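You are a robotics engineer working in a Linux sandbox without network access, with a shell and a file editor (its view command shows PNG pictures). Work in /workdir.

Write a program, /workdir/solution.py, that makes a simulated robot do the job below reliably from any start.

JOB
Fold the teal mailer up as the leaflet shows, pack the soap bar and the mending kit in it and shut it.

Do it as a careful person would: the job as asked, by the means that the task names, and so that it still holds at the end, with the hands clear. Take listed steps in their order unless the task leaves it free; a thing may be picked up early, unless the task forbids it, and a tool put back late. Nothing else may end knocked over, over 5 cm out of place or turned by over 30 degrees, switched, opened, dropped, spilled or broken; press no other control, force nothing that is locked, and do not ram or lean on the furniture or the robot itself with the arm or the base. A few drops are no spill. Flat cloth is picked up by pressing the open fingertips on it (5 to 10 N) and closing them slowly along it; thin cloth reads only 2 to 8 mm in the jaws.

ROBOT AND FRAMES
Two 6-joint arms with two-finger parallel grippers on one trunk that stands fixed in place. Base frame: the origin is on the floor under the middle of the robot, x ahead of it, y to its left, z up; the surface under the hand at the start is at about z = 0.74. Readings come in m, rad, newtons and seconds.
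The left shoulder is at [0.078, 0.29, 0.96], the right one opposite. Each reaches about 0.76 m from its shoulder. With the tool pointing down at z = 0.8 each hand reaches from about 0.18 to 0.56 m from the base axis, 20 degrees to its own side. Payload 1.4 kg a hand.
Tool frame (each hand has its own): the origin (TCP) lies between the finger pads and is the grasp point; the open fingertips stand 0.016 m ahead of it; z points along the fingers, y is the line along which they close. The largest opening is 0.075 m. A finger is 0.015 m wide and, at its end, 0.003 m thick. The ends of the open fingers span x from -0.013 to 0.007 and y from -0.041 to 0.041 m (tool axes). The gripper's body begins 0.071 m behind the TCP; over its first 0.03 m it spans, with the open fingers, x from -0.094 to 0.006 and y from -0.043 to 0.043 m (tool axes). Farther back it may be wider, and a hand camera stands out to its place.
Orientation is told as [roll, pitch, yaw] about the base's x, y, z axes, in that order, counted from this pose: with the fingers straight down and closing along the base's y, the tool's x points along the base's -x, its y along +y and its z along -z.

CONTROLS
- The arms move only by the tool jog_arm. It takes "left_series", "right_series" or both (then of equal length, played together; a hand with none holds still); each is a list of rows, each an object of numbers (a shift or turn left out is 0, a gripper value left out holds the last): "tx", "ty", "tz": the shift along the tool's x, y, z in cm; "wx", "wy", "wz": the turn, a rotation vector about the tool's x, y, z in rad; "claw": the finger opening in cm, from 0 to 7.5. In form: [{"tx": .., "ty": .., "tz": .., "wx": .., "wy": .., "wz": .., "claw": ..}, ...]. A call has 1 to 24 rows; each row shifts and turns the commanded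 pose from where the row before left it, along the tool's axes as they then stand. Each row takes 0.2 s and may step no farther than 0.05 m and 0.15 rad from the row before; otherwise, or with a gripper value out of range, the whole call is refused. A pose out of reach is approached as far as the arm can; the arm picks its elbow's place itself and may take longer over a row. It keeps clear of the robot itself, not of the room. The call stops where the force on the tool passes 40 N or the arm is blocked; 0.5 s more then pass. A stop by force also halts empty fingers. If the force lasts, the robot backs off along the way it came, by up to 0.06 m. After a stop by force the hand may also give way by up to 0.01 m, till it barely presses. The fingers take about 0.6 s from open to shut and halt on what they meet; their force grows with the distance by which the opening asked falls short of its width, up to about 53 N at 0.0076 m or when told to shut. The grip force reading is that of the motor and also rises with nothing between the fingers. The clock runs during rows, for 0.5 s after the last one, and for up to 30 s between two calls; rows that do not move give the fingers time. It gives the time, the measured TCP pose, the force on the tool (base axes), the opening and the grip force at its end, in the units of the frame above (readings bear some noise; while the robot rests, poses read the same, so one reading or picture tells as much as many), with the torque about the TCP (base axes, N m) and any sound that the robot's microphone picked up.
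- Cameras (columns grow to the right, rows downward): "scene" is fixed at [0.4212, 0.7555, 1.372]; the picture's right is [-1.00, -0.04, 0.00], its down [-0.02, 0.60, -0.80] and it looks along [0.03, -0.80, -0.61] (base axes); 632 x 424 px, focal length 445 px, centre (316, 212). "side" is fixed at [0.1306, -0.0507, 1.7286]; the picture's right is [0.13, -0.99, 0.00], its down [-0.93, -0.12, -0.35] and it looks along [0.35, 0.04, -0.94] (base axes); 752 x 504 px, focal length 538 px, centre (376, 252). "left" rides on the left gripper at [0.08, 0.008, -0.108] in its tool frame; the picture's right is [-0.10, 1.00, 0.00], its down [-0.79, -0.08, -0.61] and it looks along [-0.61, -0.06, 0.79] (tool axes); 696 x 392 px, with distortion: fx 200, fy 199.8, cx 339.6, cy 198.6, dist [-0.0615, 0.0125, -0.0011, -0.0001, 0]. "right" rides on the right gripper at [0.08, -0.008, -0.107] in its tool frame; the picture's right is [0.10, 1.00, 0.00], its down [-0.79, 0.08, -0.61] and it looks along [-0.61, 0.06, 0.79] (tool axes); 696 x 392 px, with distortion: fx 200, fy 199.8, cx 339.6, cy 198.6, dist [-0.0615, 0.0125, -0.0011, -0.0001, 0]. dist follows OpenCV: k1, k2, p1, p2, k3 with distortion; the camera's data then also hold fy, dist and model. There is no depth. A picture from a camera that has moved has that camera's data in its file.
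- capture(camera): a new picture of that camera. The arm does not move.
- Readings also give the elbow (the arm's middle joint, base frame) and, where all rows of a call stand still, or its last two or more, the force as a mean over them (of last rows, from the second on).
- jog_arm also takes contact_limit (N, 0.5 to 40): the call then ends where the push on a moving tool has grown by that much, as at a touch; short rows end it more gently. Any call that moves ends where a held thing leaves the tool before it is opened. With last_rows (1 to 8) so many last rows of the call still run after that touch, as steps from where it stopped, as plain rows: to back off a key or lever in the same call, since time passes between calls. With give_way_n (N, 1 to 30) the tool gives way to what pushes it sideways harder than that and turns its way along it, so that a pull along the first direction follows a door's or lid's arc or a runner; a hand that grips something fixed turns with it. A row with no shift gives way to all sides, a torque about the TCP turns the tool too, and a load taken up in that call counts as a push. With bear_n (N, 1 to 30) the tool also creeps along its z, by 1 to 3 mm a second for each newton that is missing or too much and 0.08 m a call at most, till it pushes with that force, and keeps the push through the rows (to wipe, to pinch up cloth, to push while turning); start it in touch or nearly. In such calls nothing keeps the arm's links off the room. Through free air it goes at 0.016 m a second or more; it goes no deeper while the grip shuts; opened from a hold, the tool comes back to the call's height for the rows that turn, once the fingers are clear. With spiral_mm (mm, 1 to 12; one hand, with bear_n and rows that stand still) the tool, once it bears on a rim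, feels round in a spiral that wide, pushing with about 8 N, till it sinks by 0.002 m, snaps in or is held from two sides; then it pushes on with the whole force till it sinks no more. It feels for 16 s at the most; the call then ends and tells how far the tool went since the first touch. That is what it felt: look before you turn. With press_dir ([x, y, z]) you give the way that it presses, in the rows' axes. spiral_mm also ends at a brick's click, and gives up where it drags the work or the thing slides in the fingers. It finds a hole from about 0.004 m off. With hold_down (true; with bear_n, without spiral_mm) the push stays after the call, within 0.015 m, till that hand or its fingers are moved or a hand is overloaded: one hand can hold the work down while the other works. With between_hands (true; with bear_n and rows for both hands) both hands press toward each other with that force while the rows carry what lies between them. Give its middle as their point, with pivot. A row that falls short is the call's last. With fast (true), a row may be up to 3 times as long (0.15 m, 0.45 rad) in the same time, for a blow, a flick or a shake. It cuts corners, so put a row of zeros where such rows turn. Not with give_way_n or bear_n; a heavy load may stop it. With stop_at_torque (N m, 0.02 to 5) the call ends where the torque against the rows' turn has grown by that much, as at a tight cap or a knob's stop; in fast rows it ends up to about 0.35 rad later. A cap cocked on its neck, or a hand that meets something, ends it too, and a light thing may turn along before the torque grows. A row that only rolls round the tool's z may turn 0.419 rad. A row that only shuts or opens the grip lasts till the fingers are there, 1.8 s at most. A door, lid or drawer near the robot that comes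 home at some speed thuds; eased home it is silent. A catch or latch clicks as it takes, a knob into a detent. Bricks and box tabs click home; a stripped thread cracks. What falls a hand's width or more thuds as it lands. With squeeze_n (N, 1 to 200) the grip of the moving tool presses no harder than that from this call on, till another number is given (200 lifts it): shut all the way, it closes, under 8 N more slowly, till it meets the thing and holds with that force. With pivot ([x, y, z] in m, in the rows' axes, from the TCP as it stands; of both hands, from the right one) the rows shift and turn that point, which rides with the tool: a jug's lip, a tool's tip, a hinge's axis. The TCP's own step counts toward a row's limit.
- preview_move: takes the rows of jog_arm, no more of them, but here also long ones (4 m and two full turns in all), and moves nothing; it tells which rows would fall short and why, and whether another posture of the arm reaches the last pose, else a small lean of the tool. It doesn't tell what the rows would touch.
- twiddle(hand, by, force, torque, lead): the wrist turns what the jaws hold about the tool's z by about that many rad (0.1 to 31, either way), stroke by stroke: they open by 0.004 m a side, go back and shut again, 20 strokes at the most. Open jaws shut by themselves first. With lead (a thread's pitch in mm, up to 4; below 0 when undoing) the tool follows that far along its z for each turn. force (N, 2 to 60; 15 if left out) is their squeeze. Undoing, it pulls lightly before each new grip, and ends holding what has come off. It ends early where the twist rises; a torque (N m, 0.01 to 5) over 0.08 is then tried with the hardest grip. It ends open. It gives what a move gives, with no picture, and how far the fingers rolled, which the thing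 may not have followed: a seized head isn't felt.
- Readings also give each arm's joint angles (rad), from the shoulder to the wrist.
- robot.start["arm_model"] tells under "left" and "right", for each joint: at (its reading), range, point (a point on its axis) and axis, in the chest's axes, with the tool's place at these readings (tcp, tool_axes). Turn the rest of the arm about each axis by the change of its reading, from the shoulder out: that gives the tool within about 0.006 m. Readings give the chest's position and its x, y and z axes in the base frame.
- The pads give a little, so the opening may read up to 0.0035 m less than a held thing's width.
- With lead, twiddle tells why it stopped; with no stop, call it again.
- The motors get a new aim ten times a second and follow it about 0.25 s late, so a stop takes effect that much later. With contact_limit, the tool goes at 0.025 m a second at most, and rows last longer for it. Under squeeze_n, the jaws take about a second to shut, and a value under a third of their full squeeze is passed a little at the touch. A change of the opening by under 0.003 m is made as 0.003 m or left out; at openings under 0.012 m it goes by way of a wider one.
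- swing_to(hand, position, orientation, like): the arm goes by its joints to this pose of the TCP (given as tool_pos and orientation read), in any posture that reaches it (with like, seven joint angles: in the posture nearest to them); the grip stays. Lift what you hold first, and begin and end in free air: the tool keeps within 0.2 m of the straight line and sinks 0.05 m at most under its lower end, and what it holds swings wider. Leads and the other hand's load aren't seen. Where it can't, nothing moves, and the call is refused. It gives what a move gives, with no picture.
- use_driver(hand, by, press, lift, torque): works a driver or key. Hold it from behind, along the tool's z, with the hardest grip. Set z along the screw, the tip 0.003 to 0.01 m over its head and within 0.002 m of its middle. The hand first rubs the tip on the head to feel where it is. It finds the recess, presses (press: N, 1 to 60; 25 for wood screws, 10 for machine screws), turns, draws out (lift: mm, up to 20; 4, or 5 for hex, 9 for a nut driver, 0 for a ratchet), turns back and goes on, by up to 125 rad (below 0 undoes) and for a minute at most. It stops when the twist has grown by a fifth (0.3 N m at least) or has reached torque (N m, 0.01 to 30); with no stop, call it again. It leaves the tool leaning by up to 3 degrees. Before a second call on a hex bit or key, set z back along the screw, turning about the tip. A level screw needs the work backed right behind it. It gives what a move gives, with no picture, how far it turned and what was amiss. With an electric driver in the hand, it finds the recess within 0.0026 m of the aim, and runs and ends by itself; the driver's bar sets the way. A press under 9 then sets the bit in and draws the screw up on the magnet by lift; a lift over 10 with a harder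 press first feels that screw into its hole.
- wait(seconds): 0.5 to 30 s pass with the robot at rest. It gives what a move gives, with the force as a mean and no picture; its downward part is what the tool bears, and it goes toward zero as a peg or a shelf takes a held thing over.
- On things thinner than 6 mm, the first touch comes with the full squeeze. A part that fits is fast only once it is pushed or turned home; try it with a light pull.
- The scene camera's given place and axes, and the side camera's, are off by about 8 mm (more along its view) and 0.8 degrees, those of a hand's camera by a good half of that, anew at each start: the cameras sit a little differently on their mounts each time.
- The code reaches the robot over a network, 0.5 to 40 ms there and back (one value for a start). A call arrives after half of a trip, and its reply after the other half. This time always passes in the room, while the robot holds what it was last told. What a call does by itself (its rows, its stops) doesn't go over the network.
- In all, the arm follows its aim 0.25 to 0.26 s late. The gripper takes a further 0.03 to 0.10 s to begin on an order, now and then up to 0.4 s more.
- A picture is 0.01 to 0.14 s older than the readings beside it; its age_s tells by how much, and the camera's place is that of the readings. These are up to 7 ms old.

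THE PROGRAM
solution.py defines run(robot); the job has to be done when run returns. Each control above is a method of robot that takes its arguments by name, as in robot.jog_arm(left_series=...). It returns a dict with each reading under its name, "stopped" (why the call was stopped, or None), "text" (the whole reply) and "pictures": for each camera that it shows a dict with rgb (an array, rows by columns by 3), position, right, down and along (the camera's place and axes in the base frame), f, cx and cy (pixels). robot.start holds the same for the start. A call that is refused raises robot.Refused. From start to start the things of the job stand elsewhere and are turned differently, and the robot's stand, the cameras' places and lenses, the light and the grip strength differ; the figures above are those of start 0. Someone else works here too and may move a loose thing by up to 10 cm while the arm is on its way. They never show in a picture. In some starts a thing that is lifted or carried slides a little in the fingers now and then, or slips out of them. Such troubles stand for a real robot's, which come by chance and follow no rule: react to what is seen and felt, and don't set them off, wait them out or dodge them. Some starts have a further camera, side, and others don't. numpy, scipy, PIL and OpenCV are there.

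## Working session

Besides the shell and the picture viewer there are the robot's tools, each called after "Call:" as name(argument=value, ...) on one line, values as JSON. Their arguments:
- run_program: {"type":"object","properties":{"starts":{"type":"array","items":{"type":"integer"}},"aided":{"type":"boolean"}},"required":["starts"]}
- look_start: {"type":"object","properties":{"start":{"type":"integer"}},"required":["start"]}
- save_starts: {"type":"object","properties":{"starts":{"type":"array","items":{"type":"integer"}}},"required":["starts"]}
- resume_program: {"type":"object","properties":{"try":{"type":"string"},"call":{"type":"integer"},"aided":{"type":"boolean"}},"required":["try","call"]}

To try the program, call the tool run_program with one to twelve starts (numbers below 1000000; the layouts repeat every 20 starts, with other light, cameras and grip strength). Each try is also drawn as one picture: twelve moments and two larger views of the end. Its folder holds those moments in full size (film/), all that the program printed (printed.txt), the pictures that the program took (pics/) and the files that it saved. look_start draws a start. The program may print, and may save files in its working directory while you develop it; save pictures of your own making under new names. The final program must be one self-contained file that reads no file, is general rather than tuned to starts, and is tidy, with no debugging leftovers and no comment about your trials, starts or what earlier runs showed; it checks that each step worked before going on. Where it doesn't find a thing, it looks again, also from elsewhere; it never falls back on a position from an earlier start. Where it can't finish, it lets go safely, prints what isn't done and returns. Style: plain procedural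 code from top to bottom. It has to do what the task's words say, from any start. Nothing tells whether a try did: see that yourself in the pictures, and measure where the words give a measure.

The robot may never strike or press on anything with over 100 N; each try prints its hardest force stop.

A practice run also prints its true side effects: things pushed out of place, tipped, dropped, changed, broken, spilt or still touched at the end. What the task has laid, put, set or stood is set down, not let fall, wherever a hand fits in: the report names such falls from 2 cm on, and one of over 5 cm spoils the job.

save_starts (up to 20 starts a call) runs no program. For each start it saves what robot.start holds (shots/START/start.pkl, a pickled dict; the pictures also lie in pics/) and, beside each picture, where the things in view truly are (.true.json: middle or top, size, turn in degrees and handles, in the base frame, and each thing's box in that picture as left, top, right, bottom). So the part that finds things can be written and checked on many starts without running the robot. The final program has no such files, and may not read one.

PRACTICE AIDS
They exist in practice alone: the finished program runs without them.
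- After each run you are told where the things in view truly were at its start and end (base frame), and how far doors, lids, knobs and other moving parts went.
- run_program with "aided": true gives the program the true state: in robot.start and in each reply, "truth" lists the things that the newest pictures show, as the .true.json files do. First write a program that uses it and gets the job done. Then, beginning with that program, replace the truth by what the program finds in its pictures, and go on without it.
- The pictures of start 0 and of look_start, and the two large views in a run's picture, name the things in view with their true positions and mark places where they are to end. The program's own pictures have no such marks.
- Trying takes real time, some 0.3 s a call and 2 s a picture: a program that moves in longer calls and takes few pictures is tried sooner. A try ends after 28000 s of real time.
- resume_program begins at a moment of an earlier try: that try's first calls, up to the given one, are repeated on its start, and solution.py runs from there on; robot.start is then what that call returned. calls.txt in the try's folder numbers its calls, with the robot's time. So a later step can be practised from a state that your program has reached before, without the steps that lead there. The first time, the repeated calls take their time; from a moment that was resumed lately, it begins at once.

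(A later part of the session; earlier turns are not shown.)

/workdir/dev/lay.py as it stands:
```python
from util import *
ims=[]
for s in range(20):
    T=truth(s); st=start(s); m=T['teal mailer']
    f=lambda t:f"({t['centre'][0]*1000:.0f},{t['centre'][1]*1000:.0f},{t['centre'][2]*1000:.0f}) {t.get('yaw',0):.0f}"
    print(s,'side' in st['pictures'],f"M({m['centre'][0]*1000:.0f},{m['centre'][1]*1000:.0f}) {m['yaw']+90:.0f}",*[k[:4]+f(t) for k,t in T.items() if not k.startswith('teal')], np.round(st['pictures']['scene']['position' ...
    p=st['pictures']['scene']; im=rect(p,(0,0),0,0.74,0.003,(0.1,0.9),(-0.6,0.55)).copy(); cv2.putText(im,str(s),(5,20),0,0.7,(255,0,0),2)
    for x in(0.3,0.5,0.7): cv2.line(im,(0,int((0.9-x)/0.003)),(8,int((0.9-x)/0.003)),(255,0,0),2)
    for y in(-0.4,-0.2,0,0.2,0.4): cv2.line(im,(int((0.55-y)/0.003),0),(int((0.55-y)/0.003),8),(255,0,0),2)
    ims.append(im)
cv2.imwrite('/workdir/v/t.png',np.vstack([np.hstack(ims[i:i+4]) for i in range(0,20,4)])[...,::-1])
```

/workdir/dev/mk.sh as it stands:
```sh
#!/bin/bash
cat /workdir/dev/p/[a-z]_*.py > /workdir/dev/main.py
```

```bash
cd /workdir; cat dev/lib.py; cat dev/geo.py; cat runs/079_start0/solution.py; cat runs/050_start0/solution.py; cat dev/l.sh
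```

```text
import numpy as np, cv2, pickle, time, os
from scipy.spatial.transform import Rotation as Rot
from kin import *
import fit as F
from util import proj
np.set_printoptions(suppress=True,linewidth=200,precision=1)
DOWN=np.diag([-1.,1,-1]); H=('left','right'); D=np.radians
class G: pass
g=G()
def log(*a):
    with open('log.txt','a') as f: print(*a,file=f)
def rv(v): return Rot.from_rotvec(v).as_matrix()
def vec(R): return Rot.from_matrix(R).as_rotvec()
def rz(a): return rv([0,0,a])
def Rx(a): return rv([D(a),0,0])
def Ry(a): return rv([0,D(a),0])
def Rz(a): return rv([0,0,D(a)])
def unit(v): v=np.asarray(v,float); return v/np.linalg.norm(v)
def meas(h,r=None):
    r=r or g.r
    return np.array(r[h+'_tool_pos']), Rot.from_euler('xyz',r[h+'_orientation']).as_matrix()@DOWN
def qmeas(h): return ik(g.A[h],*meas(h),np.array(g.r[h+'_joint angles'])[IDX])[0]
KEEP=('A','q','claw','r','truth','x','S','C','n','seen','qd','b','F')
def init(robot,state=None):
    g.robot=robot; g.pics=[]
    if robot is not None: cv2.imwrite("/workdir/v/m0.png",np.zeros((8,8,3),np.uint8))
    if state:
        st=pickle.load(open(f'/workdir/runs/{state[0]}/state_{state[1]}.pkl','rb'))
        for k in st: setattr(g,k,st[k])
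        if 'qd' not in st: g.qd={h:qmeas(h) for h in H}; g.b={h:g.q[h]-g.qd[h] for h in H}; g.F={h:np.zeros(6) for h in H}
        return
    g.r=robot.start; g.n=0; g.truth={}; note(g.r)
    g.A={h:arm(g.r,h) for h in H}; g.q={h:qmeas(h) for h in H}; g.claw={h:75 for h in H}
    g.qd=dict(g.q); g.b={h:np.zeros(6) for h in H}; g.F={h:np.zeros(6) for h in H}
    t=g.truth['teal mailer']; g.x=np.zeros(37); g.x[:3]=t['centre'][0]*1000,t['centre'][1]*1000,t['yaw']+90
    g.S=np.diag(np.r_[[1,1,.5],2*([1.2]*6+[5]*3+[.5]*3+[.8]*3+[1.]*2)]**2)
    g.C={}
    for h in H:
        p=g.r['pictures'][h]; tp,tR=meas(h); m=F.mount(p,tp,tR,g.r[h+'_opening'])
        g.C[h]=(m[0],m[1]+m[2])
def save():
    d={k:getattr(g,k) for k in KEEP}; d['r']={k:v for k,v in g.r.items() if k not in('pictures',)}
    pickle.dump(d,open(f'state_{g.n}.pkl','wb'))
def note(r):
    g.seen=set()
    for t in r.get('truth',[]) or []:
        n=t['name'].replace('teal mailer ',''); g.truth[n]=t; g.seen.add(n)
SH={'front wall':'F','back wall':'B','lid':'lid','tuck flap':'tuck'}
for s,S in (('left','L'),('right','R')):
    for a,b in (('outer wall','o'),('wall top','t'),('inner wall','i'),('front ear','fe'),('back ear','be'),('lid wing','w')): SH[s+' '+a]=S+b
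def angles():
    s=' '.join(f"{SH[n]}={g.truth[n]['now']:.0f}" for n in SH if n in g.seen and abs(g.truth[n]['now'])>=1)
    for k,ears,sg in (('F','front ear',-1),('B','back ear',1),('B+lid','lid wing',1)):
        e=[(S,g.truth[n+' '+ears]) for n,S in(('left',1),('right',-1)) if n+' '+ears in g.seen]
        if e and not any(SH[n]==k for n in g.seen if n in SH):
            a=Rz(g.x[2]).T@np.array(e[0][1]['axis'])*e[0][0]; a=np.degrees(np.arctan2(sg*a[2],a[0]))
            if abs(a)>=1: s+=f" {k}~{a:.0f}"
    if 'teal mailer' in g.seen:
        t=g.truth['teal mailer']; p=Rz(g.x[2]).T@(np.array(t['centre'])*1000-[g.x[0],g.x[1],740])
        s+=f" | b {p[0]:.0f},{p[1]:.0f},{p[2]:.0f} y{t['yaw']+90-g.x[2]:.0f} t{t['tilt']}"
    return s
def par(h,x=None):
    x=g.x if x is None else x
    return x[3:20] if h=='left' else x[20:37]
def sag(h,q):
    p,R,J,pt,_=fk(g.A[h],q,True); c=p+R@[-0.04,0,-0.11]
    s=np.zeros(6)
    for i in (3,4): s[i]=0.75*J[3:,i]@np.cross(c-pt[i],[0,0,-8.8])
    return s
def q2M(h,q,x=None):
    x=g.x if x is None else x; y=par(h,x)
    p,R=fk(g.A[h],q+D(y[:6]+sag(h,q))); M=Rz(x[2])
    B=rv(D([y[15],y[16],0])); o=g.A[h]['pt'][0]*1000
    return M.T@(o+B@(p*1000-o)+y[6:9]-[x[0],x[1],740]),M.T@B@R
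def M2q(h,pose,q0):
    y=par(h); M=Rz(g.x[2])
    B=rv(D([y[15],y[16],0])); o=g.A[h]['pt'][0]*1000
    q,e=ik(g.A[h],(o+B.T@(M@pose[0]+[g.x[0],g.x[1],740]-y[6:9]-o))/1000,B.T@M@pose[1],q0)
    return np.clip(q-D(y[:6]+sag(h,q)),g.A[h]['rng'][:,0]+0.01,g.A[h]['rng'][:,1]-0.01),e
def camM(h,q,x=None):
    p,R=q2M(h,q,x); y=par(h,x)
    return R@rv(D(y[9:12]))@g.C[h][0], p+R@(g.C[h][1]+y[12:15])
def now(h): return q2M(h,qmeas(h))
def cmd(h): return q2M(h,g.q[h])
def frame(z,y=None,x=None):
    z=unit(z)
    if y is not None: x=unit(np.cross(y,z)); y=np.cross(z,x)
    else: y=unit(np.cross(z,x)); x=np.cross(y,z)
    return np.stack([x,y,z],1)
TIP=(0,0,16)
def P(p,R,tip=TIP): return np.asarray(p,float)-R@np.asarray(tip,float),R
def at(pose,tip=TIP): return pose[0]+pose[1]@np.asarray(tip,float)
def call(name,**k):
    r=getattr(g.robot,name)(**k); g.n+=1; note(r)
    if 'left_tool_pos' in r: g.r=r
    return r
def interp(a,b,t): return a[0]+(b[0]-a[0])*t, a[1]@rv(vec(a[1].T@b[1])*t)
KP=np.array([75,72,75,10,10,10.]); DEAD=D([0.22,0.85,0.7,0.47,0.42,0.27])
def W(p,R,o=None,F=(0,0,0),tip=TIP):
    """waypoint: TCP place, axes, opening, wrench about the TCP"""
    r=R@np.asarray(tip,float); F=np.asarray(F,float)
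    return (np.asarray(p,float)-r,R,o,np.r_[F,np.cross(r,F)/1000])
def full(w,h): return (w[0],w[1],w[2] if len(w)>2 and w[2] is not None else None,w[3] if len(w)>3 else np.zeros(6))
def des(h): return q2M(h,g.qd[h])+(g.claw[h],g.F[h])
def jcmd(h,q,Fw,b):
    J=fk(g.A[h],q,True)[2]; M=Rz(g.x[2])
    return np.clip(q+J.T@np.r_[M@Fw[:3],M@Fw[3:]]/KP+b,g.A[h]['rng'][:,0]+0.005,g.A[h]['rng'][:,1]-0.005)
def go(left=None,right=None,v=150,w=0.7,lc=None,rc=None,tag='',hold=0,quiet=False,**kw):
    paths={h:([p] if isinstance(p,tuple) else list(p)) for h,p in zip(H,(left,right)) if p is not None}
    for h,c in zip(H,(lc,rc)):
        if c is not None:
            g.claw[h]=c
            if h not in paths: paths[h]=[des(h)]
    n=max(len(p) for p in paths.values())
    for h in paths: paths[h]=[full(x,h) for x in paths[h]+[paths[h][-1]]*(n-len(paths[h]))]
    seq={h:[] for h in paths}; cur={h:des(h) for h in paths}
    for i in range(n):
        k=1
        for h in paths:
            a,b=cur[h],paths[h][i]; q1,e=M2q(h,b,g.qd[h])
            k=max(k,np.linalg.norm(b[0]-a[0])/min(v*0.2,34),np.linalg.norm(vec(a[1].T@b[1]))/min(w*0.2,0.11),np.linalg.norm(b[3][:3]-a[3][:3])/3,abs(q1-g.qd[h]).max()/(w*0.2))
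        k=int(np.ceil(k-1e-6))
        for h in paths:
            a,b=cur[h],paths[h][i]; c0=g.claw[h]; c1=c0 if b[2] is None else b[2]
            for j in range(k):
                t=(j+1)/k; q,e=M2q(h,interp(a,b,t),g.qd[h])
                if e>0.004: log('UNREACHABLE',h,i,e,np.degrees(q)); raise SystemExit
                g.b[h]=np.clip(g.b[h]+6*(q-g.qd[h]),-DEAD,DEAD); g.qd[h]=q; g.F[h]=a[3]+(b[3]-a[3])*t
                seq[h].append((jcmd(h,q,g.F[h],g.b[h]),c0+(c1-c0)*t))
            cur[h]=b; g.claw[h]=c1
    for h in seq: seq[h]+=[seq[h][-1]]*hold
    return play(seq,tag,quiet,**kw)
def play(seq,tag='',quiet=False,**kw):
    import re
    N=len(next(iter(seq.values()))); s=0
    while s<N:
        args={}
        for h in seq:
            rows=[]; a=fk(g.A[h],g.q[h])
            for qq,c in seq[h][s:s+24]:
                b=fk(g.A[h],qq); t=a[1].T@(b[0]-a[0])*100; w_=vec(a[1].T@b[1])
                row=dict(tx=t[0],ty=t[1],tz=t[2],wx=w_[0],wy=w_[1],wz=w_[2],claw=c/10)
                rows.append({k:float(x) for k,x in row.items()}); a=b; g.q[h]=qq
            args[h+'_series']=rows
        r=call('jog_arm',**args,**kw)
        extra=[l for l in r['text'].split('\n') if not l.startswith(('time','left_','right_','chest','left joints','right joints','stops so'))]
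        if (not quiet and s+24>=N) or extra: report(tag,list(seq),extra)
        if r['stopped'] and 'left the tool' in r['stopped']:
            k=s+int(re.search(r'row (\d+)',r['text']).group(1))-1
            for h in H:
                if h not in seq: seq[h]=[(g.q[h],g.claw[h])]*N
                g.q[h]=qmeas(h); q1,c=seq[h][k]
                seq[h]=[(g.q[h]+(q1-g.q[h])*t/5,c) for t in(1,2,3,4)]+seq[h][k:]
            N=N-k+4; s=0; continue
        save(); s+=24
        if r['stopped'] or any('short' in l or 'reach' in l for l in extra): log(*extra); raise SystemExit
    return r
def felt(h):
    """force that the tool puts on the world, from the joints' give"""
    q=qmeas(h); J=fk(g.A[h],q,True)[2][:3]; J=J+np.cross(fk(g.A[h],q,True)[2][3:].T,meas(h)[1]@[0,0,0.016]).T
    w=1/(DEAD*KP); return Rz(g.x[2]).T@np.linalg.lstsq((J*w).T,(g.q[h]-g.b[h]-q)*KP*w,rcond=None)[0]
def report(tag='',hands=H,extra=()):
    s=f"#{g.n} {tag}"
    for h in hands:
        p=at(now(h)); e=p-at(des(h)); Fo=felt(h)
        c=lambda v:','.join(str(int(round(x))) for x in v)
        s+=f" {h[0].upper()}{c(p)} e{c(e)} F{c(Fo)}"+(f" o{g.r[h+'_opening']*1000:.1f}" if 0.3<g.r[h+'_opening']*1000<74 else '')
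    log(' '.join((s+' | '+angles()).split()),*[e[:110] for e in extra])
def snap(*cams,tag='',show=True):
    for c in cams:
        r=call('capture',camera=c); p=r['pictures'][c]
        pickle.dump(dict(pic=p,cam=c,r={k:v for k,v in g.r.items() if k not in('pictures','text')},truth=r.get('truth'),tag=tag),open(f'pic_{g.n:03d}.pkl','wb'))
        im=p['rgb']
        if c not in H:
            q=proj(p,(np.array([g.x[0],g.x[1],780])+Rz(g.x[2])@[40,0,0])/1000); x=int(np.clip(q[0]-170,0,im.shape[1]-340)); y=int(np.clip(q[1]-110,0,im.shape[0]-200))
            im=im[y:y+200,x:x+340]
        else: im=im[:320,70:620]
        if show: g.pics.append((c,f'{g.n} {tag}',im))
    if show: log(f'#{g.n} snap',*cams,tag,angles()); montage()
    save(); return p
def montage(cols=3):
    w,h=510,300; ims=[]
    for c,t,im in g.pics:
        im=cv2.resize(im,(w,h),interpolation=cv2.INTER_CUBIC).copy(); cv2.putText(im,c+' '+t,(4,18),0,0.6,(255,255,0),2); ims.append(im)
    for k in range(0,len(ims),12):
        a=ims[k:k+12]
        while len(a)%cols: a.append(0*ims[0])
        cv2.imwrite(f'/workdir/v/m{k//12}.png',np.vstack([np.hstack(a[i:i+cols]) for i in range(0,len(a),cols)])[...,::-1])
PN=F.samples(F.half)
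def look(h,show=False,update=True,sel=None,rads=(25,15,8,4,2,2)):
    p=snap(h,show=show); q=qmeas(h); R0,t0=camM(h,q)
    Pp,Nn=PN
    if sel is not None: k=sel(Pp); Pp,Nn=Pp[k],Nn[k]
    R,t,n,m=F.fit(p,R0,t0,Pp,Nn,rads)
    y=par(h); Rt=R@(rv(D(y[9:12]))@g.C[h][0]).T; pose=(t-Rt@(g.C[h][1]+y[12:15]),Rt)
    def res(x):
        Rc,tc=camM(h,q,x); a=Rc.T@(at(q2M(h,q,x))-tc)
        return np.r_[t+R@a-(tc+Rc@a),np.degrees(vec(R@Rc.T))]
    e=res(g.x); log(f'#{g.n} look {h} n={n} m={m:.2f} err',e)
    a=at(pose)-t; B=np.zeros((6,6)); B[:3,:3]=np.cross(np.eye(3),a).T/100; B[:3,3:]=np.eye(3); B[3:,:3]=np.eye(3)*0.573; Cv=B@F.fit.cov@B.T
    if update and m<0.3:
        x0=g.x.copy(); x=x0.copy()
        for _ in range(2):
            e=res(x); J=np.stack([(e-res(x+d*0.01))/0.01 for d in np.eye(37)],1)
            K=g.S@J.T@np.linalg.inv(J@g.S@J.T+np.diag([.4,.4,.2,.02,.02,.02])+Cv); x=x0+K@(e+J@(x-x0))
        g.S=g.S-K@J@g.S; g.x=x; save()
    return pose
def shift(pose,d): return (pose[0]+np.asarray(d,float),pose[1])
def turn(pose,c,R): c=np.asarray(c,float); return (c+R@(pose[0]-c),R@pose[1])+tuple(pose[2:3])
def settle(h,pose,n=2,tol=0.7,tip=TIP,**k):
    go(**{h:pose},**k)
    for _ in range(n):
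        a=now(h); e=at(pose,tip)-at(a,tip); dR=pose[1]@a[1].T
        if np.abs(e).max()<tol: break
        c=cmd(h); go(**{h:P(at(c,tip)+e,dR@c[1],tip)},hold=1,quiet=True)
def calibrate():
    for a,b,ya,t in ((-40,190,-20,10),(50,140,70,-20),(-10,120,0,-30),(20,170,-50,0)):
        go(left=P([a,b,90],Rx(t)@Rz(-ya)@DOWN),right=P([a,-b,90],Rx(-t)@Rz(ya)@DOWN),hold=2,quiet=True)
        look('left'); look('right')

def tips(h):
    p=now(h); o=g.r[h+'_opening']*500+2
    return at(p,(0,-o,16)),at(p,(0,o,16))
def rep(h): log('   -y',tips(h)[0],'+y',tips(h)[1],'grip',g.r[h+'_grip_force'])

SG={'left':1,'right':-1}
def both(f,**k): return go(left=f(1),right=f(-1),**k)
def T(s,tilt=0,pitch=0,yaw=0): return Rx(-s*tilt)@Ry(-pitch)@Rz(s*yaw)@DOWN
def sync():
    t=g.truth['teal mailer']; q=dict(g.q); a=t['yaw']+90
    ax=[g.truth[k]['axis'] for k in ('front wall',) if k in g.seen]
    g.x[:3]=t['centre'][0]*1000,t['centre'][1]*1000,a; save()
def up(d=25,hands=H,**k): go(**{h:shift(now(h),[0,0,d]) for h in hands},quiet=True,**k)
def sd(a): return np.sin(D(a))
def cd(a): return np.cos(D(a))

def resync(h):
    p,R=fk(g.A[h],g.q[h]); q7=list(map(float,np.insert(g.q[h],2,0)))
    t=g.r['time']; r=call('swing_to',hand=h,position=list(map(float,p)),orientation=list(map(float,Rot.from_matrix(R@DOWN.T).as_euler('xyz'))),like=q7)
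    report(f'swing {r["time"]-t:.1f}s',[h],[l for l in r['text'].split('\n') if not l.startswith(('time','left_','right_','chest','left joints','right joints','stops so'))]); save()
from lib import *
from scipy.spatial import ConvexHull
import itertools
def box(x,y,z): return np.array(list(itertools.product(x,y,z)),float)
def gripper(o,s):
    a=o/2; parts={}
    for k in (1,-1):
        parts[f'f{k}']=np.vstack([box((-9,6),(k*a,k*(a+3)),(16,)),box((-22,6),(k*a,k*(a+8)),(-12,))])
        parts[f'g{k}']=np.vstack([box((-22,6),(k*a,k*(a+8)),(-12,)),box((-92,6),(k*a,k*(a+17)),(-60,-71))])
    parts['body']=box((-94,6),(-43,43),(-71,-101))
    parts['wrist']=np.array([[-44+33*cd(t),33*sd(t),z] for t in range(0,360,45) for z in(-101,-220)])
    parts['cam']=box((72,102),(8*s-14,8*s+14),(-103,-135))
    parts['stick']=np.vstack([box((0,),(-12,12),(-122,-132)),box((80,),(8*s-8,8*s+8),(-122,-132))])
    return parts
def hexa(pts): return np.array(pts,float)
def panels(a):
    """name -> (outline in flat coordinates, R, t)"""
    def hinge(par,p,ax,deg):
        R0,t0=par; R=rv(D(deg)*np.array(ax,float)); p=np.array(p,float)
        return R0@R,R0@(p-R@p)+t0
    I=(np.eye(3),np.zeros(3)); A=lambda k:a.get(k,0); out={}
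    def add(k,poly,fr): out[k]=(np.array([(u,v,1.5) for u,v in poly]),*fr); return fr
    rect=lambda u0,u1,v0,v1:[(u0,v0),(u1,v0),(u1,v1),(u0,v1)]
    add('base',rect(-54,54,-88,88),I)
    f=add('F',rect(-116.5,-54,-85,85),hinge(I,(-54,0,1.5),(0,1,0),A('F')))
    b=add('B',rect(54,117,-85,85),hinge(I,(54,0,1.5),(0,-1,0),A('B')))
    l=add('lid',rect(117,222,-77,77),hinge(b,(117,0,1.5),(0,-1,0),A('lid')))
    add('tuck',[(222,-72.5),(259,-72.5),(273,-67),(279,-53),(279,53),(273,67),(259,72.5),(222,72.5)],hinge(l,(222,0,1.5),(0,-1,0),A('tuck')))
    for s,S in((1,'L'),(-1,'R')):
        m=lambda p:[(u,s*v) for u,v in p]; ax=(s,0,0)
        ear=[(58,85),(114,85),(113.5,110),(99,135),(61,135),(58,132)]
        add(S+'be',m(ear),hinge(b,(0,s*85,1.5),ax,A(S+'be')))
        add(S+'fe',m([(-u,v) for u,v in ear]),hinge(f,(0,s*85,1.5),ax,A(S+'fe')))
        add(S+'w',m([(120,77),(124.5,95),(132,105),(143,115),(164,131),(197,131),(215.5,77)]),hinge(l,(0,s*77,1.5),ax,A(S+'w')))
        o=add(S+'o',m(rect(-55.5,55.5,88,151.4)),hinge(I,(0,s*88,1.5),ax,A(S+'o')))
        t=add(S+'t',m(rect(-52,52,151.4,158)),hinge(o,(0,s*151.4,1.5),ax,A(S+'t')))
        add(S+'i',m([(-51.5,158),(51.5,158),(48.5,220),(-48.5,220)]),hinge(t,(0,s*158,1.5),ax,A(S+'i')))
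    return out
def cloud(a,step=4):
    out={}
    for k,(poly,R,t) in panels(a).items():
        lo,hi=poly.min(0),poly.max(0); U,V=np.meshgrid(np.linspace(lo[0],hi[0],int((hi[0]-lo[0])/step)+2),np.linspace(lo[1],hi[1],int((hi[1]-lo[1])/step)+2))
        p=np.c_[U.ravel(),V.ravel()]; eq=ConvexHull(poly[:,:2]).equations; p=p[(p@eq[:,:2].T+eq[:,2]).max(1)<0.01]
        out[k]=np.c_[p,np.full(len(p),1.5)]@R.T+t
    return out
def clear(pose,o,s,a,lim=12):
    res=[]; m={}; C=cloud(a)
    for n,v in gripper(o,s).items():
        w=v@pose[1].T+pose[0]; eq=ConvexHull(w).equations
        if w[:,2].min()<lim and n[0]!='f': res.append(f'{n}/table {w[:,2].min():.0f}')
        for k,p in C.items():
            d=(p@eq[:,:3].T+eq[:,3]).max(1).min()-1.5
            if d<lim: m[n[0] if n[0] in 'fg' else n,k]=min(d,m.get((n[0] if n[0] in 'fg' else n,k),99))
    return ', '.join(res+[f'{n}/{k} {d:.0f}' for (n,k),d in m.items()])
def apart(pl,ol,pr,or_):
    best=(1e9,'')
    for n,v in gripper(ol,1).items():
        w=v@pl[1].T+pl[0]
        for m,x in gripper(or_,-1).items():
            y=x@pr[1].T+pr[0]; dd=(w[:,None]-y[None]).reshape(-1,3); d=ConvexHull(dd).equations[:,3].max()
            best=min(best,(round(d),n+'/'+m))
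    return best
def lean(s,deg,az,spin=0):
    """wrist leans by deg toward azimuth az (0: to the robot, 90: outward); spin turns it about its own axis"""
    return Rz(-s*az)@Ry(-deg)@Rz(s*(az+spin))@DOWN
def shelf(pose,o,s,x0):
    best=1e9
    for n,v in gripper(o,s).items():
        w=v@pose[1].T+pose[0]; w=np.vstack([w]+[(w[:,None]*t+w[None]*(1-t)).reshape(-1,3) for t in(.25,.5)])
        best=min(best,np.maximum(w[:,0]+x0-155,w[:,2]-122).min())
    return round(best)
def check(h,w,a,x0s=(330,420),other=None,tag='',lim=6):
    from reach import solve
    s=SG[h]; o=w[2] or 0; r=[]
    for x0 in x0s:
        q,e=solve(h,w,x0); sh=shelf(w,o,s,x0)
        r.append(f"{x0}:"+('X' if e>1e-3 else ','.join(f'{x:.0f}' for x in np.degrees(q)[2:]))+(f' SHELF{sh}' if sh<15 else ''))
    ap='' if other is None else apart(*((w,o,other,other[2] or 0) if s>0 else (other,other[2] or 0,w,o)))
    print(tag,*r,'|',clear(w,o,s,a,lim),ap if ap and ap[0]<70 else '')
if __name__=='__main__':
    from util import *
    ims=[]
    for run,n in (('024_start0',28),('024_start0',45),('024_start0',39)):
        d=pickle.load(open(f'/workdir/runs/{run}/pic_{n:03d}.pkl','rb')); init(None,(run,n)); p=d['pic']; im=cv2.resize(p['rgb'],None,fx=3,fy=3,interpolation=cv2.INTER_CUBIC)
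        for h in H:
            pose=now(h)
            for k,v in gripper(g.r[h+'_opening']*1000,SG[h]).items():
                w=((v@pose[1].T+pose[0])@Rz(g.x[2]).T+[g.x[0],g.x[1],740])/1000; q=(proj(p,w)*3+1).astype(np.int32)
                cv2.polylines(im,[cv2.convexHull(q)],True,(255,0,0),1)
        ims.append(im[200:900,700:1400])
    cv2.imwrite('/workdir/v/t.png',np.hstack(ims[:2])[...,::-1])
import sys; sys.path.insert(0,'/workdir/dev')
from st import *
def run(robot):
    init(robot,('075_start0',245)); s=-1
    Q=lambda l,t,**kw:corner(s,l,t,v=18,**kw)
    go(right=[shift(Q(-12,30,p=12),[-60,0,50]),shift(Q(-12,30,p=12),[0,0,40]),Q(-12,30,p=12,k=0)],tag='behind')
    go(right=[Q(l,t,p=p) for l,t,p in((0,33,12),(10,36,15),(20,38,20),(35,42,25),(45,48,25),(50,55,25))],v=50,tag='50'); snap('right')
    for l,t in((52,70),(53,85),(54,100),(54,117)): go(right=[Q(l,t-7),Q(l,t)],v=30,tag=f't{t}'); snap('right')
    for l,t in((60,113),(65,106)): go(right=Q(l,t),v=30,tag=f'l{l}'); snap('right')
    S=lambda l,f,**k:shutpose(s,l,f,v=18,**k)
    go(right=[S(67,3,r=68,o=60),S(70,4,r=70)],v=30,tag='open'); snap('right')
    for l,f in((80,5),(90,7),(91,10)): go(right=[S(l-4,f,r=72),S(l,f,r=72)],v=30,tag=f'l{l}')
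    go(right=[S(90,0,r=72),shift(S(90,0,r=72),[0,0,50])],v=30,tag='up'); unpress(1,60); snap('scene'); call('wait',seconds=30); snap('scene','right')
import sys; sys.path.insert(0,'/workdir/dev')
from st import *
def run(robot):
    init(robot,('033_start0',47)); hb=lambda f:W([-22,-15,3],HB,0,(f,0,-20))
    for a,F,t,p in((135,7,52,0),(145,11,42,-3),(154,16,33,-7),(163,21,26,-10),(168,23,26,-10)): go(left=bpress(a,F,t=t,p=p),right=hb(3),v=40,w=0.3,hold=1,tag=f'b{a}')
    snap('scene')
    go(left=[bpress(a,10*max(a-90,0)/70,t=np.interp(a,(120,160),(58,28)),p=np.interp(a,(135,160),(0,-10))) for a in range(160,65,-10)],right=[hb(0)],v=25,tag='ease')
    snap('scene')
    go(left=[W([100,120,50],T(1,58,0),0),W([100,190,70],T(1,50,5),0)],quiet=True); unpress(-1)
    snap('scene')
#!/bin/bash
d=$(ls -d /workdir/runs/*/ | sort | tail -1); echo $d; cat $d/log.txt | cut -c1-${1:-260}
```

View /workdir/start0/pics/000_scene.png

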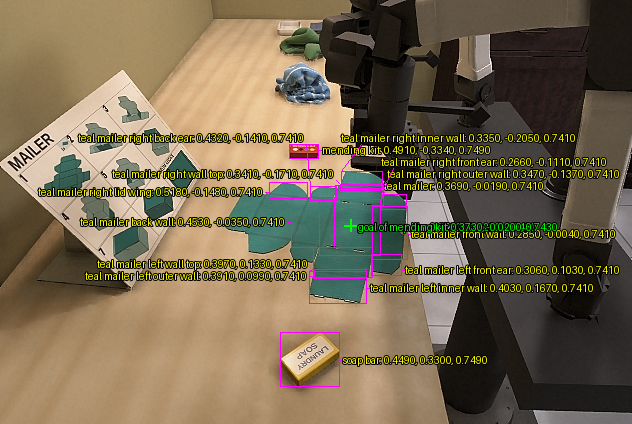

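```bash
cd /workdir; ls runs; ls runs/079_start0 runs/079_start0/* | head -60; cat runs/079_start0/log.txt | cut -c1-220; python dev/lay.py | head -30; cd dev; ./mk.sh; python t1.py
```

```text
002_start0
003_start0
004_start0
005_start0
006_start0
007_start0
008_start0
009_start0
010_start0
011_start0
012_start0
013_start0
014_start0
015_start0
016_start0
017_start0
018_start0
019_start0
020_start0
021_start0
022_start0
023_start0
024_start0
025_start0
026_start0
027_start0
028_start0
029_start0
030_start0
031_start0
032_start0
033_start0
034_start0
035_start0
036_start0
037_start0
038_start0
039_start0
040_start0
041_start0
042_start0
043_start0
044_start0
045_start0
046_start0
047_start0
048_start0
049_start0
050_start0
051_start0
052_start0
053_start0
054_start0
055_start0
056_start0
057_start0
058_start0
059_start0
060_start0
061_start0
062_start0
063_start0
064_start0
065_start0
066_start0
067_start0
068_start0
069_start0
070_start0
071_start0
072_start0
073_start0
074_start0
075_start0
076_start0
077_start0
078_start0
079_start0
runs/079_start0/calls.txt
runs/079_start0/film.png
runs/079_start0/log.txt
runs/079_start0/pic_248.pkl
runs/079_start0/pic_250.pkl
runs/079_start0/pic_252.pkl
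runs/079_start0/pic_254.pkl
runs/079_start0/pic_256.pkl
runs/079_start0/pic_258.pkl
runs/079_start0/pic_260.pkl
runs/079_start0/pic_262.pkl
runs/079_start0/pic_268.pkl
runs/079_start0/pic_270.pkl
runs/079_start0/pic_271.pkl
runs/079_start0/printed.txt
runs/079_start0/solution.py
runs/079_start0/state_246.pkl
runs/079_start0/state_247.pkl
runs/079_start0/state_248.pkl
runs/079_start0/state_249.pkl
runs/079_start0/state_250.pkl
runs/079_start0/state_251.pkl
runs/079_start0/state_252.pkl
runs/079_start0/state_253.pkl
runs/079_start0/state_254.pkl
runs/079_start0/state_255.pkl
runs/079_start0/state_256.pkl
runs/079_start0/state_257.pkl
runs/079_start0/state_258.pkl
runs/079_start0/state_259.pkl
runs/079_start0/state_260.pkl
runs/079_start0/state_261.pkl
runs/079_start0/state_262.pkl
runs/079_start0/state_263.pkl
runs/079_start0/state_264.pkl
runs/079_start0/state_265.pkl
runs/079_start0/state_266.pkl
runs/079_start0/state_267.pkl
runs/079_start0/state_268.pkl
runs/079_start0/state_271.pkl

runs/079_start0:
calls.txt
film
film.png
log.txt
pic_248.pkl
pic_250.pkl
pic_252.pkl
pic_254.pkl
pic_256.pkl
pic_258.pkl
pic_260.pkl
pic_262.pkl
pic_268.pkl
pic_270.pkl
pic_271.pkl
pics
printed.txt
solution.py
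#246 behind R84,-18,205 e-2,0,-3 F0,0,1 o40.0 | F=90 B=89 lid=-2 tuck=33 Lo=90 Lt=81 Li=98 Lw=92 Ro=90 Rt=82 Ri=97 Rw=91 B+lid~87 | b 2,0,1 y-1 t0
#247 50 R-47,-19,129 e-1,-1,-4 F0,-1,-1 o40.0 | F=90 B=91 lid=50 tuck=58 Lo=90 Lt=81 Li=98 Lw=92 Ro=90 Rt=82 Ri=97 Rw=91 B+lid~142 | b 2,0,1 y-1 t0
#248 snap right  F=90 B=91 lid=50 tuck=58 Lo=90 Lt=81 Li=98 Lw=92 Rt=82 Ri=97 Rfe=90 Rw=91 B+lid~142 | b 2,0,1 y-1 t0
#249 t70 R-46,-20,114 e-3,-2,-6 F2,-1,-1 o43.2 | F=90 lid=55 tuck=66 Lo=90 Lt=81 Li=98 Lw=92 Ro=90 Rt=82 Ri=97 Rfe=90 Rw=91 B+lid~146 | b 2,0,1 y-1 t0
#250 snap right  F=90 lid=55 tuck=66 Lo=90 Lt=81 Li=98 Lw=92 Ro=90 Rt=82 Ri=97 Rfe=90 Rw=91 B+lid~146 | b 2,0,1 y-1 t0
#251 t85 R-38,-20,107 e-2,-2,-4 F3,0,-1 o46.5 | F=90 lid=56 tuck=80 Lo=90 Lt=81 Li=98 Lw=92 Ro=90 Rt=82 Ri=97 Rfe=90 Rw=91 B+lid~147 | b 2,0,1 y-1 t0
#252 snap right  F=90 lid=56 tuck=80 Lo=90 Lt=81 Li=98 Lw=92 Ro=90 Rt=82 Ri=97 Rfe=90 Rw=91 B+lid~147 | b 2,0,1 y-1 t0
#253 t100 R-28,-20,101 e1,-2,-2 F3,0,-1 o46.5 | F=90 lid=56 tuck=98 Lo=90 Lt=81 Li=98 Lw=92 Ro=90 Rt=82 Ri=97 Rfe=90 Rw=91 B+lid~146 | b 2,0,1 y-1 t0
#254 snap right  F=90 lid=56 tuck=98 Lo=90 Lt=81 Li=98 Lw=92 Ro=90 Rt=82 Ri=97 Rfe=90 Rw=91 B+lid~146 | b 2,0,1 y-1 t0
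#255 t117 R-22,-21,94 e-2,-3,-5 F4,0,-3 o42.6 | F=90 lid=59 tuck=111 Lo=90 Lt=81 Li=98 Lw=92 Ro=90 Rt=82 Ri=97 Rfe=90 Rw=91 B+lid~149 | b 2,0,1 y0 t0
#256 snap right  F=90 lid=59 tuck=111 Lo=90 Lt=81 Li=98 Lfe=90 Lw=92 Rt=82 Ri=97 Rfe=90 Rw=91 B+lid~149 | b 2,0,1 y0 t0
#257 l60 R-21,-21,87 e2,-3,-2 F3,0,-1 o46.9 | F=90 lid=62 tuck=112 Lo=90 Lt=81 Li=98 Lfe=90 Lw=92 Rt=82 Ri=97 Rfe=90 Rw=91 B+lid~151 | b 2,0,1 y0 t0
#258 snap right  F=90 lid=62 tuck=112 Lo=90 Lt=81 Li=98 Lfe=90 Lw=92 Rt=82 Ri=97 Rfe=90 Rw=91 B+lid~151 | b 2,0,1 y0 t0
#259 l65 R-21,-21,84 e7,-3,2 F4,1,-3 o46.9 | F=90 lid=64 tuck=113 Lo=90 Lt=81 Li=98 Lfe=90 Lw=92 Rt=82 Ri=97 Rfe=90 Rw=91 B+lid~153 | b 2,0,1 y0 t0
#260 snap right  F=90 lid=64 tuck=113 Lo=90 Lt=81 Li=98 Lfe=90 Lw=92 Rt=82 Ri=97 Rfe=90 Rw=91 B+lid~153 | b 2,0,1 y0 t0
#261 open R-42,-21,76 e3,-3,1 F-2,0,-4 | F=89 lid=63 tuck=105 Lo=90 Lt=81 Li=98 Lfe=90 Lw=92 Rt=82 Ri=97 Rfe=90 Rw=91 B+lid~154 | b 0,-1,2 y-2 t0
#262 snap right  F=89 lid=63 tuck=105 Lo=90 Lt=81 Li=98 Lw=92 Ro=90 Rt=82 Ri=97 Rfe=90 Rw=91 B+lid~154 | b 0,-1,2 y-2 t0
#263 l80 R-58,-27,52 e-8,-9,-12 F-2,0,-2 | F=89 lid=88 tuck=92 Lo=90 Lt=81 Li=98 Lw=92 Ro=90 Rt=82 Ri=97 Rfe=90 Rw=91 B+lid~179 | b -1,-2,1 y-2 t0
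#264 l90 R-61,-28,45 e-9,-10,-6 F2,2,-13 | F=89 lid=92 tuck=88 Lo=90 Lt=81 Li=98 Lw=92 Ro=90 Rt=82 Ri=97 Rfe=90 Rw=91 B+lid~-178 | b -1,-2,1 y-2 t0
#265 l91 R-61,-29,44 e-8,-11,-5 F3,2,-18 | F=89 lid=92 tuck=88 Lo=90 Lt=81 Li=98 Lw=92 Ro=90 Rt=82 Ri=97 Rfe=90 Rw=91 B+lid~-178 | b -1,-2,1 y-2 t0
#266 up R-51,-19,103 e1,-1,2 F0,1,-1 | F=89 lid=92 tuck=88 Lo=90 Lt=81 Li=98 Lw=92 Ro=90 Rt=82 Ri=97 Rfe=90 Rw=91 B+lid~-178 | b -1,-2,1 y-2 t0
#268 snap scene  F=89 lid=92 tuck=88 Lo=90 Lt=81 Li=98 Lw=92 Ro=90 Rt=82 Ri=97 Rfe=90 Rw=91 B+lid~-178 | b -1,-2,1 y-2 t0
#271 snap scene right  F=89 lid=92 tuck=88 Lo=90 Lt=81 Li=98 Lw=92 Ro=90 Rt=82 Ri=97 Rfe=90 Rw=91 B+lid~-178 | b -1,-2,1 y-2 t0
0 True M(369,-19) -10 soap(449,330,749) 41 mend(491,-334,749) -180 [0.42 0.76 1.37]
1 True M(387,164) -29 soap(389,405,749) -18 mend(440,-246,749) 104 [0.06 0.65 1.43]
2 True M(393,-157) 12 soap(365,246,749) 29 mend(381,-439,749) 48 [0.21 0.68 1.37]
3 True M(275,7) -14 soap(402,251,749) -63 mend(370,-348,749) 110 [0.23 0.68 1.33]
4 True M(276,15) -16 soap(396,370,749) -13 mend(326,-274,749) -30 [0.3  0.67 1.5 ]
5 True M(294,-78) 6 soap(379,270,749) -45 mend(303,-382,749) -108 [0.77 0.33 1.63]
6 True M(340,63) -14 soap(439,363,749) -117 mend(438,-394,749) 64 stri(468,-710,772) 0 [-0.04  0.4   1.7 ]
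7 True M(306,33) 10 soap(309,427,749) 59 mend(313,-265,749) -98 [0.24 0.89 1.36]
8 True M(351,50) 21 soap(454,414,749) 111 mend(421,-242,749) -20 [0.1  1.11 1.48]
9 True M(331,98) 24 soap(403,329,749) 101 mend(395,-277,749) 111 [0.81 0.51 1.43]
10 True M(400,-9) 62 soap(391,327,749) -91 mend(493,-361,749) -144 [ 0.21 -0.54  1.68]
11 True M(310,70) -13 soap(372,368,749) -44 mend(401,-325,749) 58 [ 0.77 -0.34  1.59]
12 True M(472,-63) 14 soap(442,320,749) -138 mend(466,-373,749) -140 [0.53 0.58 1.68]
13 True M(320,27) 22 soap(394,261,749) 62 mend(286,-394,749) -109 [0.8  0.39 1.63]
14 True M(403,-73) 34 soap(494,331,749) -108 mend(388,-345,749) 26 [ 0.4  -0.72  1.52]
15 True M(348,-6) -34 soap(431,367,749) 149 mend(425,-328,749) 140 [ 0.63 -0.56  1.53]
16 True M(457,-6) 34 soap(515,326,749) -2 mend(470,-230,749) 117 stri(568,-661,772) 0 [0.39 0.67 1.62]
17 True M(466,157) -6 soap(395,374,749) -94 mend(498,-250,749) -16 stri(518,-660,772) 0 [0.29 0.52 1.68]
18 True M(420,-8) 25 soap(531,243,749) -164 mend(503,-423,749) -58 [ 0.32 -0.68  1.61]
19 True M(467,99) 10 soap(467,484,749) -141 mend(450,-254,749) -58 stri(568,-611,772) 0 [0.21 0.54 1.72]
0 [  2.7 -13.5  -1.2] 0.83 0.1s [ 1.2  0.7 -1.4] [-8.7 -1.5 -1.1] fit 679/749 [ 1.4 -2.3 -0.9] fold1 0.2s | - 6/-0 - - | 17/0 - - -
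1 [18.  -1.5 -1. ] 0.68 0.1s [ 0.5 -3.3 -1.6] [ 8.6  2.9 -9. ] fit 676/749 [ 5.1 -3.6  0.1] fold1 0.2s | 11/1 - - - | - - - -
2 [-4.7 -5.5 -0.8] 0.83 0.1s [ 3.8  2.8 -3. ] [ 8.5 -0.9 -3.3] fit 494/597 [ 1.2 -3.1 -1.1] fold1 0.1s | - - 14/-2 1/-1 | - - - 2/-1
3 [ 63.3 -50.3 100.2] 0.61 0.1s [-2.6  0.6  4.9] [-5.   4.6  5.9] fit 93/745 [ 52.1 -39.6  98.9] fold5 0.2s | 14/2 - - - | - - 24/-1 -
4 [ 62.3 -58.3 102.2] 0.68 0.1s [-3.  -3.6  9.1] [ 7.9  1.5 -1.9] fit 103/747 [ 60.4 -58.   99.3] fold7 0.2s | - - - - | - 28/-3 11/-5 -
5 [11.   2.2 -2.2] 0.79 0.1s [-3.7  2.2  1.9] [ 0.9 -7.4 -0. ] fit 837/888 [6.2 1.8 0.6] fold4 0.2s | 13/-1 - 8/0 - | - - - -
6 [15.  -8.8 -1. ] 0.82 0.1s nomount [-4.6 -0.6  0.4] fit 395/432 [ 5.1 -3.1 -0.6] fold1 0.1s | - - - 14/-1 | 23/1 6/0 - 15/-0
7 [ -1.  -33.    1.2] 0.86 0.1s [ 0.5  5.2 -0.9] [ 6.   1.  -6.1] fit 758/789 [ 2.3 -7.1  0.5] fold1 0.2s | - 5/-1 6/-1 - | 44/2 9/0 - 7/0
8 [ 29.   47.5 -99.8] 0.75 0.1s [ 4.9  3.9 -2. ] [ 1.2  1.7 -4.4] fit 86/575 [ 29.5  46.9 -97.9] fold6 0.1s | 12/-0 - - - | 25/-6 6/-3 - -
9 [-9.3 10.3 -1.5] 0.91 0.1s [ 5.   3.6 -9. ] [  9.7  -3.3 -15.5] fit 689/740 [ 0.1  5.3 -1.5] fold2 0.2s | 9/-1 - - - | 13/-4 - - -
10 [ -20.    84.8 -114.5] 0.68 0.1s [ 3.8 -2.2 -5. ] [-1.8 -5.5 -1.9] fit 74/653 [ -20.    79.6 -111.9] fold1 0.2s | - - - - | - - - 12/-0
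11 [ 3.3 -5.   1.8] 0.78 0.1s [-1.1  0.1 -4.1] [ 3.8  0.6 -4.5] fit 751/777 [-2.6 -2.7  1.8] fold2 0.2s | - - 9/1 - | 6/-1 - - -
12 [  58.    84.7 -100.2] 0.60 0.1s nomount [ 8.7 -1.8 -7.7] fit 85/597 [  63.8   77.1 -109.3] fold8 0.1s | - - - 15/-1 | - - - -
13 [  43.3   59.7 -100.8] 0.65 0.1s [-2.1  0.4  0.1] [-9.2  2.4  3.9] fit 114/734 [ 41.6  64.1 -99.9] fold2 0.2s | - 2/-1 - - | 14/-1 25/2 - -
14 [-6.3  8.  -0.2] 0.81 0.1s [ 1.3 -1.9 -4.2] [ 3.7  5.5 -4.9] fit 700/767 [-1.2  1.3 -0. ] fold2 0.2s | - - - 9/-1 | 6/0 - - -
15 [-1.3  6.   0.2] 0.80 0.1s [ 5.6  6.4 -6.4] [ 3.6 -2.5 -3.5] fit 720/771 [ 2.2  1.1 -0.8] fold1 0.2s | - - - - | 12/1 4/0 6/-3 -
16 [-2.   6.  -0.2] 0.82 0.1s [ 2.1  4.2 -2.8] [ 4.9  0.8 -3.8] fit 552/639 [5.1 2.6 0.2] fold1 0.2s | - - - 1/-1 | 10/-0 - - -
17 [-2.7 27.2 -1.5] 0.58 0.1s [ 1.1 -2.  -3.1] [ 1.2 -0.8 -3.7] fit 316/573 [-2.5 10.3 -0.9] fold2 0.1s | - - 13/-1 - | 38/-0 - - 11/0
18 [10.   8.   1.2] 0.81 0.1s nomount [-2.   3.3  6. ] fit 392/532 [7.4 4.4 0. ] fold2 0.1s | - - - 2/-1 | - - - -
19 [-20.3 -12.3   1.2] 0.77 0.1s [-3.7 -1.2  2.8] [-0.9  3.5  3. ] fit 385/504 [-3.2  3.4  0.7] fold2 0.1s | - - - - | - - - -
```

```bash
cd /workdir/runs; r=075_start0; while [ -n "$r" ]; do echo "== $r"; tail -n +3 $r/solution.py | grep -v '^def run' | cut -c1-330; r=$(grep -o "init(robot,('[0-9]*_start0'" $r/solution.py | grep -o "[0-9]*_start0"); done
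```

```text
== 075_start0
    init(robot,('071_start0',241)); s=-1
    unpress(1,80)
    go(left=[W([-20,130,130],lean(1,25,90,0),0),wallhold(1,100,t=35,u=-8)],right=W([-90,-80,230],Ry(-25)@lean(-1,20,90,-90),0),quiet=True)
    go(left=[wallhold(1,69,t=35,u=-8),wallhold(1,69,15,t=35,u=-8)],v=40,w=0.3,tag='hold'); snap('scene')
    Mt=lambda t:9.3*min(t-36,0.35*t+7.8); Ml=lambda l:9.9*min(l,0.35*l+7.8)
    Q=lambda l,t,k=1,**kw:tpush(s,l,t,k*Ml(l),k*Mt(t),az=20,v=10,r=45,**kw)
    go(right=[shift(Q(3,41,0),[0,0,30]),Q(3,41,0,off=6)],quiet=True)
    go(right=[Q(l,t) for l,t in((10,43),(20,44),(35,46))],v=50,tag='35')
    go(right=[Q(l,t) for l,t in((45,48),(50,52))],v=50,tag='50'); snap('scene','right')
    for t in(70,85,100,115): go(right=[Q(51,t-8),Q(51,t)],v=30,tag=f't{t}'); snap('scene')
    for l,t in((58,115),(64,110),(68,104)): go(right=Q(l,t),v=30,tag=f'l{l}'); snap('scene')
== 071_start0
    init(robot,('069_start0',229)); s=-1; log(apart(des('left'),0,tuckpose(-1,-8,86),3),apart(des('left'),0,tuckpose(-1,-8,45),3))
    one(s,[shift(des('right'),[0,-60,10])],quiet=True); tuck(s)
== 069_start0
    init(robot,('067_start0',217)); s=-1
    Q=lambda *a,**k:wingpose(s,*a,**dict(dict(r=42,a=57,k=0.9),**k)); p=Q(-20,-21,k=0,ho=-5)
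    one(s,[shift(p,[-60,s*60,10])+(0,),shift(p,[0,s*40,0])+(0,),p],quiet=True)
    for b,la,o in((10,-8,0),(25,2,0),(45,8,20),(70,7,50),(90,3,60),(105,-3,58),(120,-10,50),(135,-14,42)): one(s,Q(b,la,o=o,k=0.9 if b<100 else 0.6),v=50,w=0.3,tag=f'w{b},{la}')
    p=Q(172,-14,o=6,r=35,k=0,off=0); one(s,p[:2]+(30,),v=30,tag='w'); one(s,p[:2]+(0,),hold=3,tag='pinch')
    one(s,[Q(145,-14,o=42,k=0.2),Q(130,-14,o=52,k=0.2),Q(110,-14,o=60,k=0.1),Q(85,-14,o=60,k=0)],v=30,tag='ease')
    p=des(H[s<0]); one(s,[shift(p,[0,s*60,10]),W([-20,s*170,140],T(s,20,22),0)],quiet=True); itemfree(1); snap('side')
== 067_start0
    init(robot,('066_start0',184)); sync(); both(lambda s:W([-30,s*170,140],T(s,0,22),75),quiet=True); pack(1); pack(-1); snap('side'); sync()
    itemhold(-1); wing(1); itemfree(-1); itemhold(1); wing(-1); itemfree(1); snap('scene','side')
== 066_start0
    init(robot,('065_start0',179)); sync(); slide(400); both(lambda s:W([0,s*170,140],T(s,0,22),75),quiet=True); pack(1); pack(-1); snap('side'); sync()
    itemhold(-1); wing(1); itemfree(-1); itemhold(1); wing(-1); itemfree(1); snap('scene','side')
== 065_start0
    init(robot,('064_start0',169))
    Q=lambda s,z,f=0:W([0,s*83,z],T(s,20,15),40,Z(f),(-3,0,16))
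    Q=lambda s,z,f=0:W([0,s*83,z],lean(s,20,90,-90),50,Z(f),(-3,0,16))
    both(lambda s:[W([0,s*130,110],lean(s,20,90,-60),50),Q(s,90)],quiet=True)
    both(lambda s:[Q(s,67),Q(s,67,4)],v=40,tag='touch'); snap('scene','left')
    for f in(8,14,20,26): both(lambda s:Q(s,67,f),hold=2,tag=f'f{f}')
    both(lambda s:[Q(s,67),Q(s,100)],tag='up'); snap('scene')
== 064_start0
    init(robot,('062_start0',145)); g.q['left']=qmeas('left'); g.F['left']*=0; one(-1,shift(des('right'),[0,0,90]),quiet=True); unpress(1,90)
    go(left=W([-8,190,110],T(1,45,8),0),right=W([0,-80,100],lean(-1,25,90,-60),0),hold=2,tag='free')
    resync('left'); resync('right')
    press(-1,(0,-38),lean(-1,25,90,-90),20,90); side(1); snap('scene'); unpress(-1,90)
    both(lambda s:W([-30,s*170,130],T(s,20,10),75),tag='free'); resync('left'); resync('right'); snap('scene','side','left','right')
== 062_start0
    init(robot,('059_start0',133)); s=-1
    Q=lambda z,o,t,f=0:W([0,s*90,z],T(s,t,22),o,(0,s*f,0),(0,s*o/2,16))
    one(s,[Q(25,36,8),Q(11,38,3)],v=30,w=0.3,tag='deep',squeeze_n=200); snap('right')
    for o in(30,24,18,12,0):
        one(s,Q(11,max(o,9),2)[:2]+(o,),hold=3,tag=f'o{o}'); log(g.r['right_grip_force'])
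    snap('right')
    one(s,des('right')[:2]+(40,),hold=3,tag='open'); snap('scene','right')
== 059_start0
    init(robot,('058_start0',114)); nudge(-1); snap('scene'); side(-1); snap('scene'); finish(-1); snap('scene')
== 058_start0
    init(robot,('051_start0',86)); ears(1); snap('scene'); unpress(-1,90); go(right=W([0,-180,120],T(-1,40,5),0),quiet=True); press(1,(0,38),lean(1,25,90,-90),20,90); ears(-1); snap('scene')
== 051_start0
    init(robot,('050_start0',58)); sync()
    go(left=W([-30,170,110],T(1,30,6),0),right=W([-30,-110,110],T(-1,20,6),0),quiet=True)
    move(450); front_wall(); front_wall2()
    go(left=W([-100,160,90],T(1,50,5),0),quiet=True); ears(1)
    go(left=W([-10,160,120],lean(1,25,90,-50),0),right=[shift(des('right'),[0,0,0])[:2],W([-10,-60,90],HF[1],0),W([-60,-170,100],T(-1,50,5),0)],quiet=True)
    press(1,(0,38),lean(1,25,90,-90),20,90); ears(-1); snap('scene')
== 050_start0
    init(robot,('033_start0',47)); hb=lambda f:W([-22,-15,3],HB,0,(f,0,-20))
    for a,F,t,p in((135,7,52,0),(145,11,42,-3),(154,16,33,-7),(163,21,26,-10),(168,23,26,-10)): go(left=bpress(a,F,t=t,p=p),right=hb(3),v=40,w=0.3,hold=1,tag=f'b{a}')
    snap('scene')
    go(left=[bpress(a,10*max(a-90,0)/70,t=np.interp(a,(120,160),(58,28)),p=np.interp(a,(135,160),(0,-10))) for a in range(160,65,-10)],right=[hb(0)],v=25,tag='ease')
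    snap('scene')
    go(left=[W([100,120,50],T(1,58,0),0),W([100,190,70],T(1,50,5),0)],quiet=True); unpress(-1)
    snap('scene')
== 033_start0
    init(robot,('029_start0',24))
    both(lambda s:W([0,s*245,70],T(s,8,5)),quiet=True); snap('scene',show=False); sync(); back_wall()
== 029_start0
    init(robot,('028_start0',17)); sync()
    squeeze_inner()
    pinch_inner(); pitch(); snap('scene',show=False); sync(); back_wall()
== 028_start0
    init(robot,('008_start0',12))
    drag(335); squeeze_inner()
    pinch_inner(); pitch(); snap('scene',show=False); sync(); back_wall()
== 008_start0
    init(robot); calibrate()
    h='right'
    go(left=P([0,250,120],DOWN),right=P([0,-100,60],Rz(60)@DOWN))
    R=Rz(90)@DOWN
    inn=(0,-39.5,16); out=(0,39.5,16)
    settle(h,P([-47,-40,12],R,inn),tip=inn,rc=75,hold=1); rep(h)
    p=look(h,show=True); log(at(p,inn),at(p,out))
    c=turn(cmd(h),tips(h)[0],Ry(-1))
    go(right=shift(c,[-2,0,-21]),v=30); rep(h)
    for k in range(3):
        a,b=tips(h); d=np.degrees((b[2]-a[2]+1.8)/78)
        if abs(d)<0.3: break
        go(right=turn(cmd(h),a,Ry(-d)),hold=1); rep(h)
    p=look(h,show=True,update=False); log(at(p,inn),at(p,out))
    go(right=shift(cmd(h),[3,0,0]),rc=30,hold=8,squeeze_n=4); rep(h); snap(h)
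    c=cmd(h)
    for a in (6,12,20):
        go(right=turn(c,[-50,0,3],Ry(a)),w=0.15); rep(h); snap(h)
    snap('scene')
```

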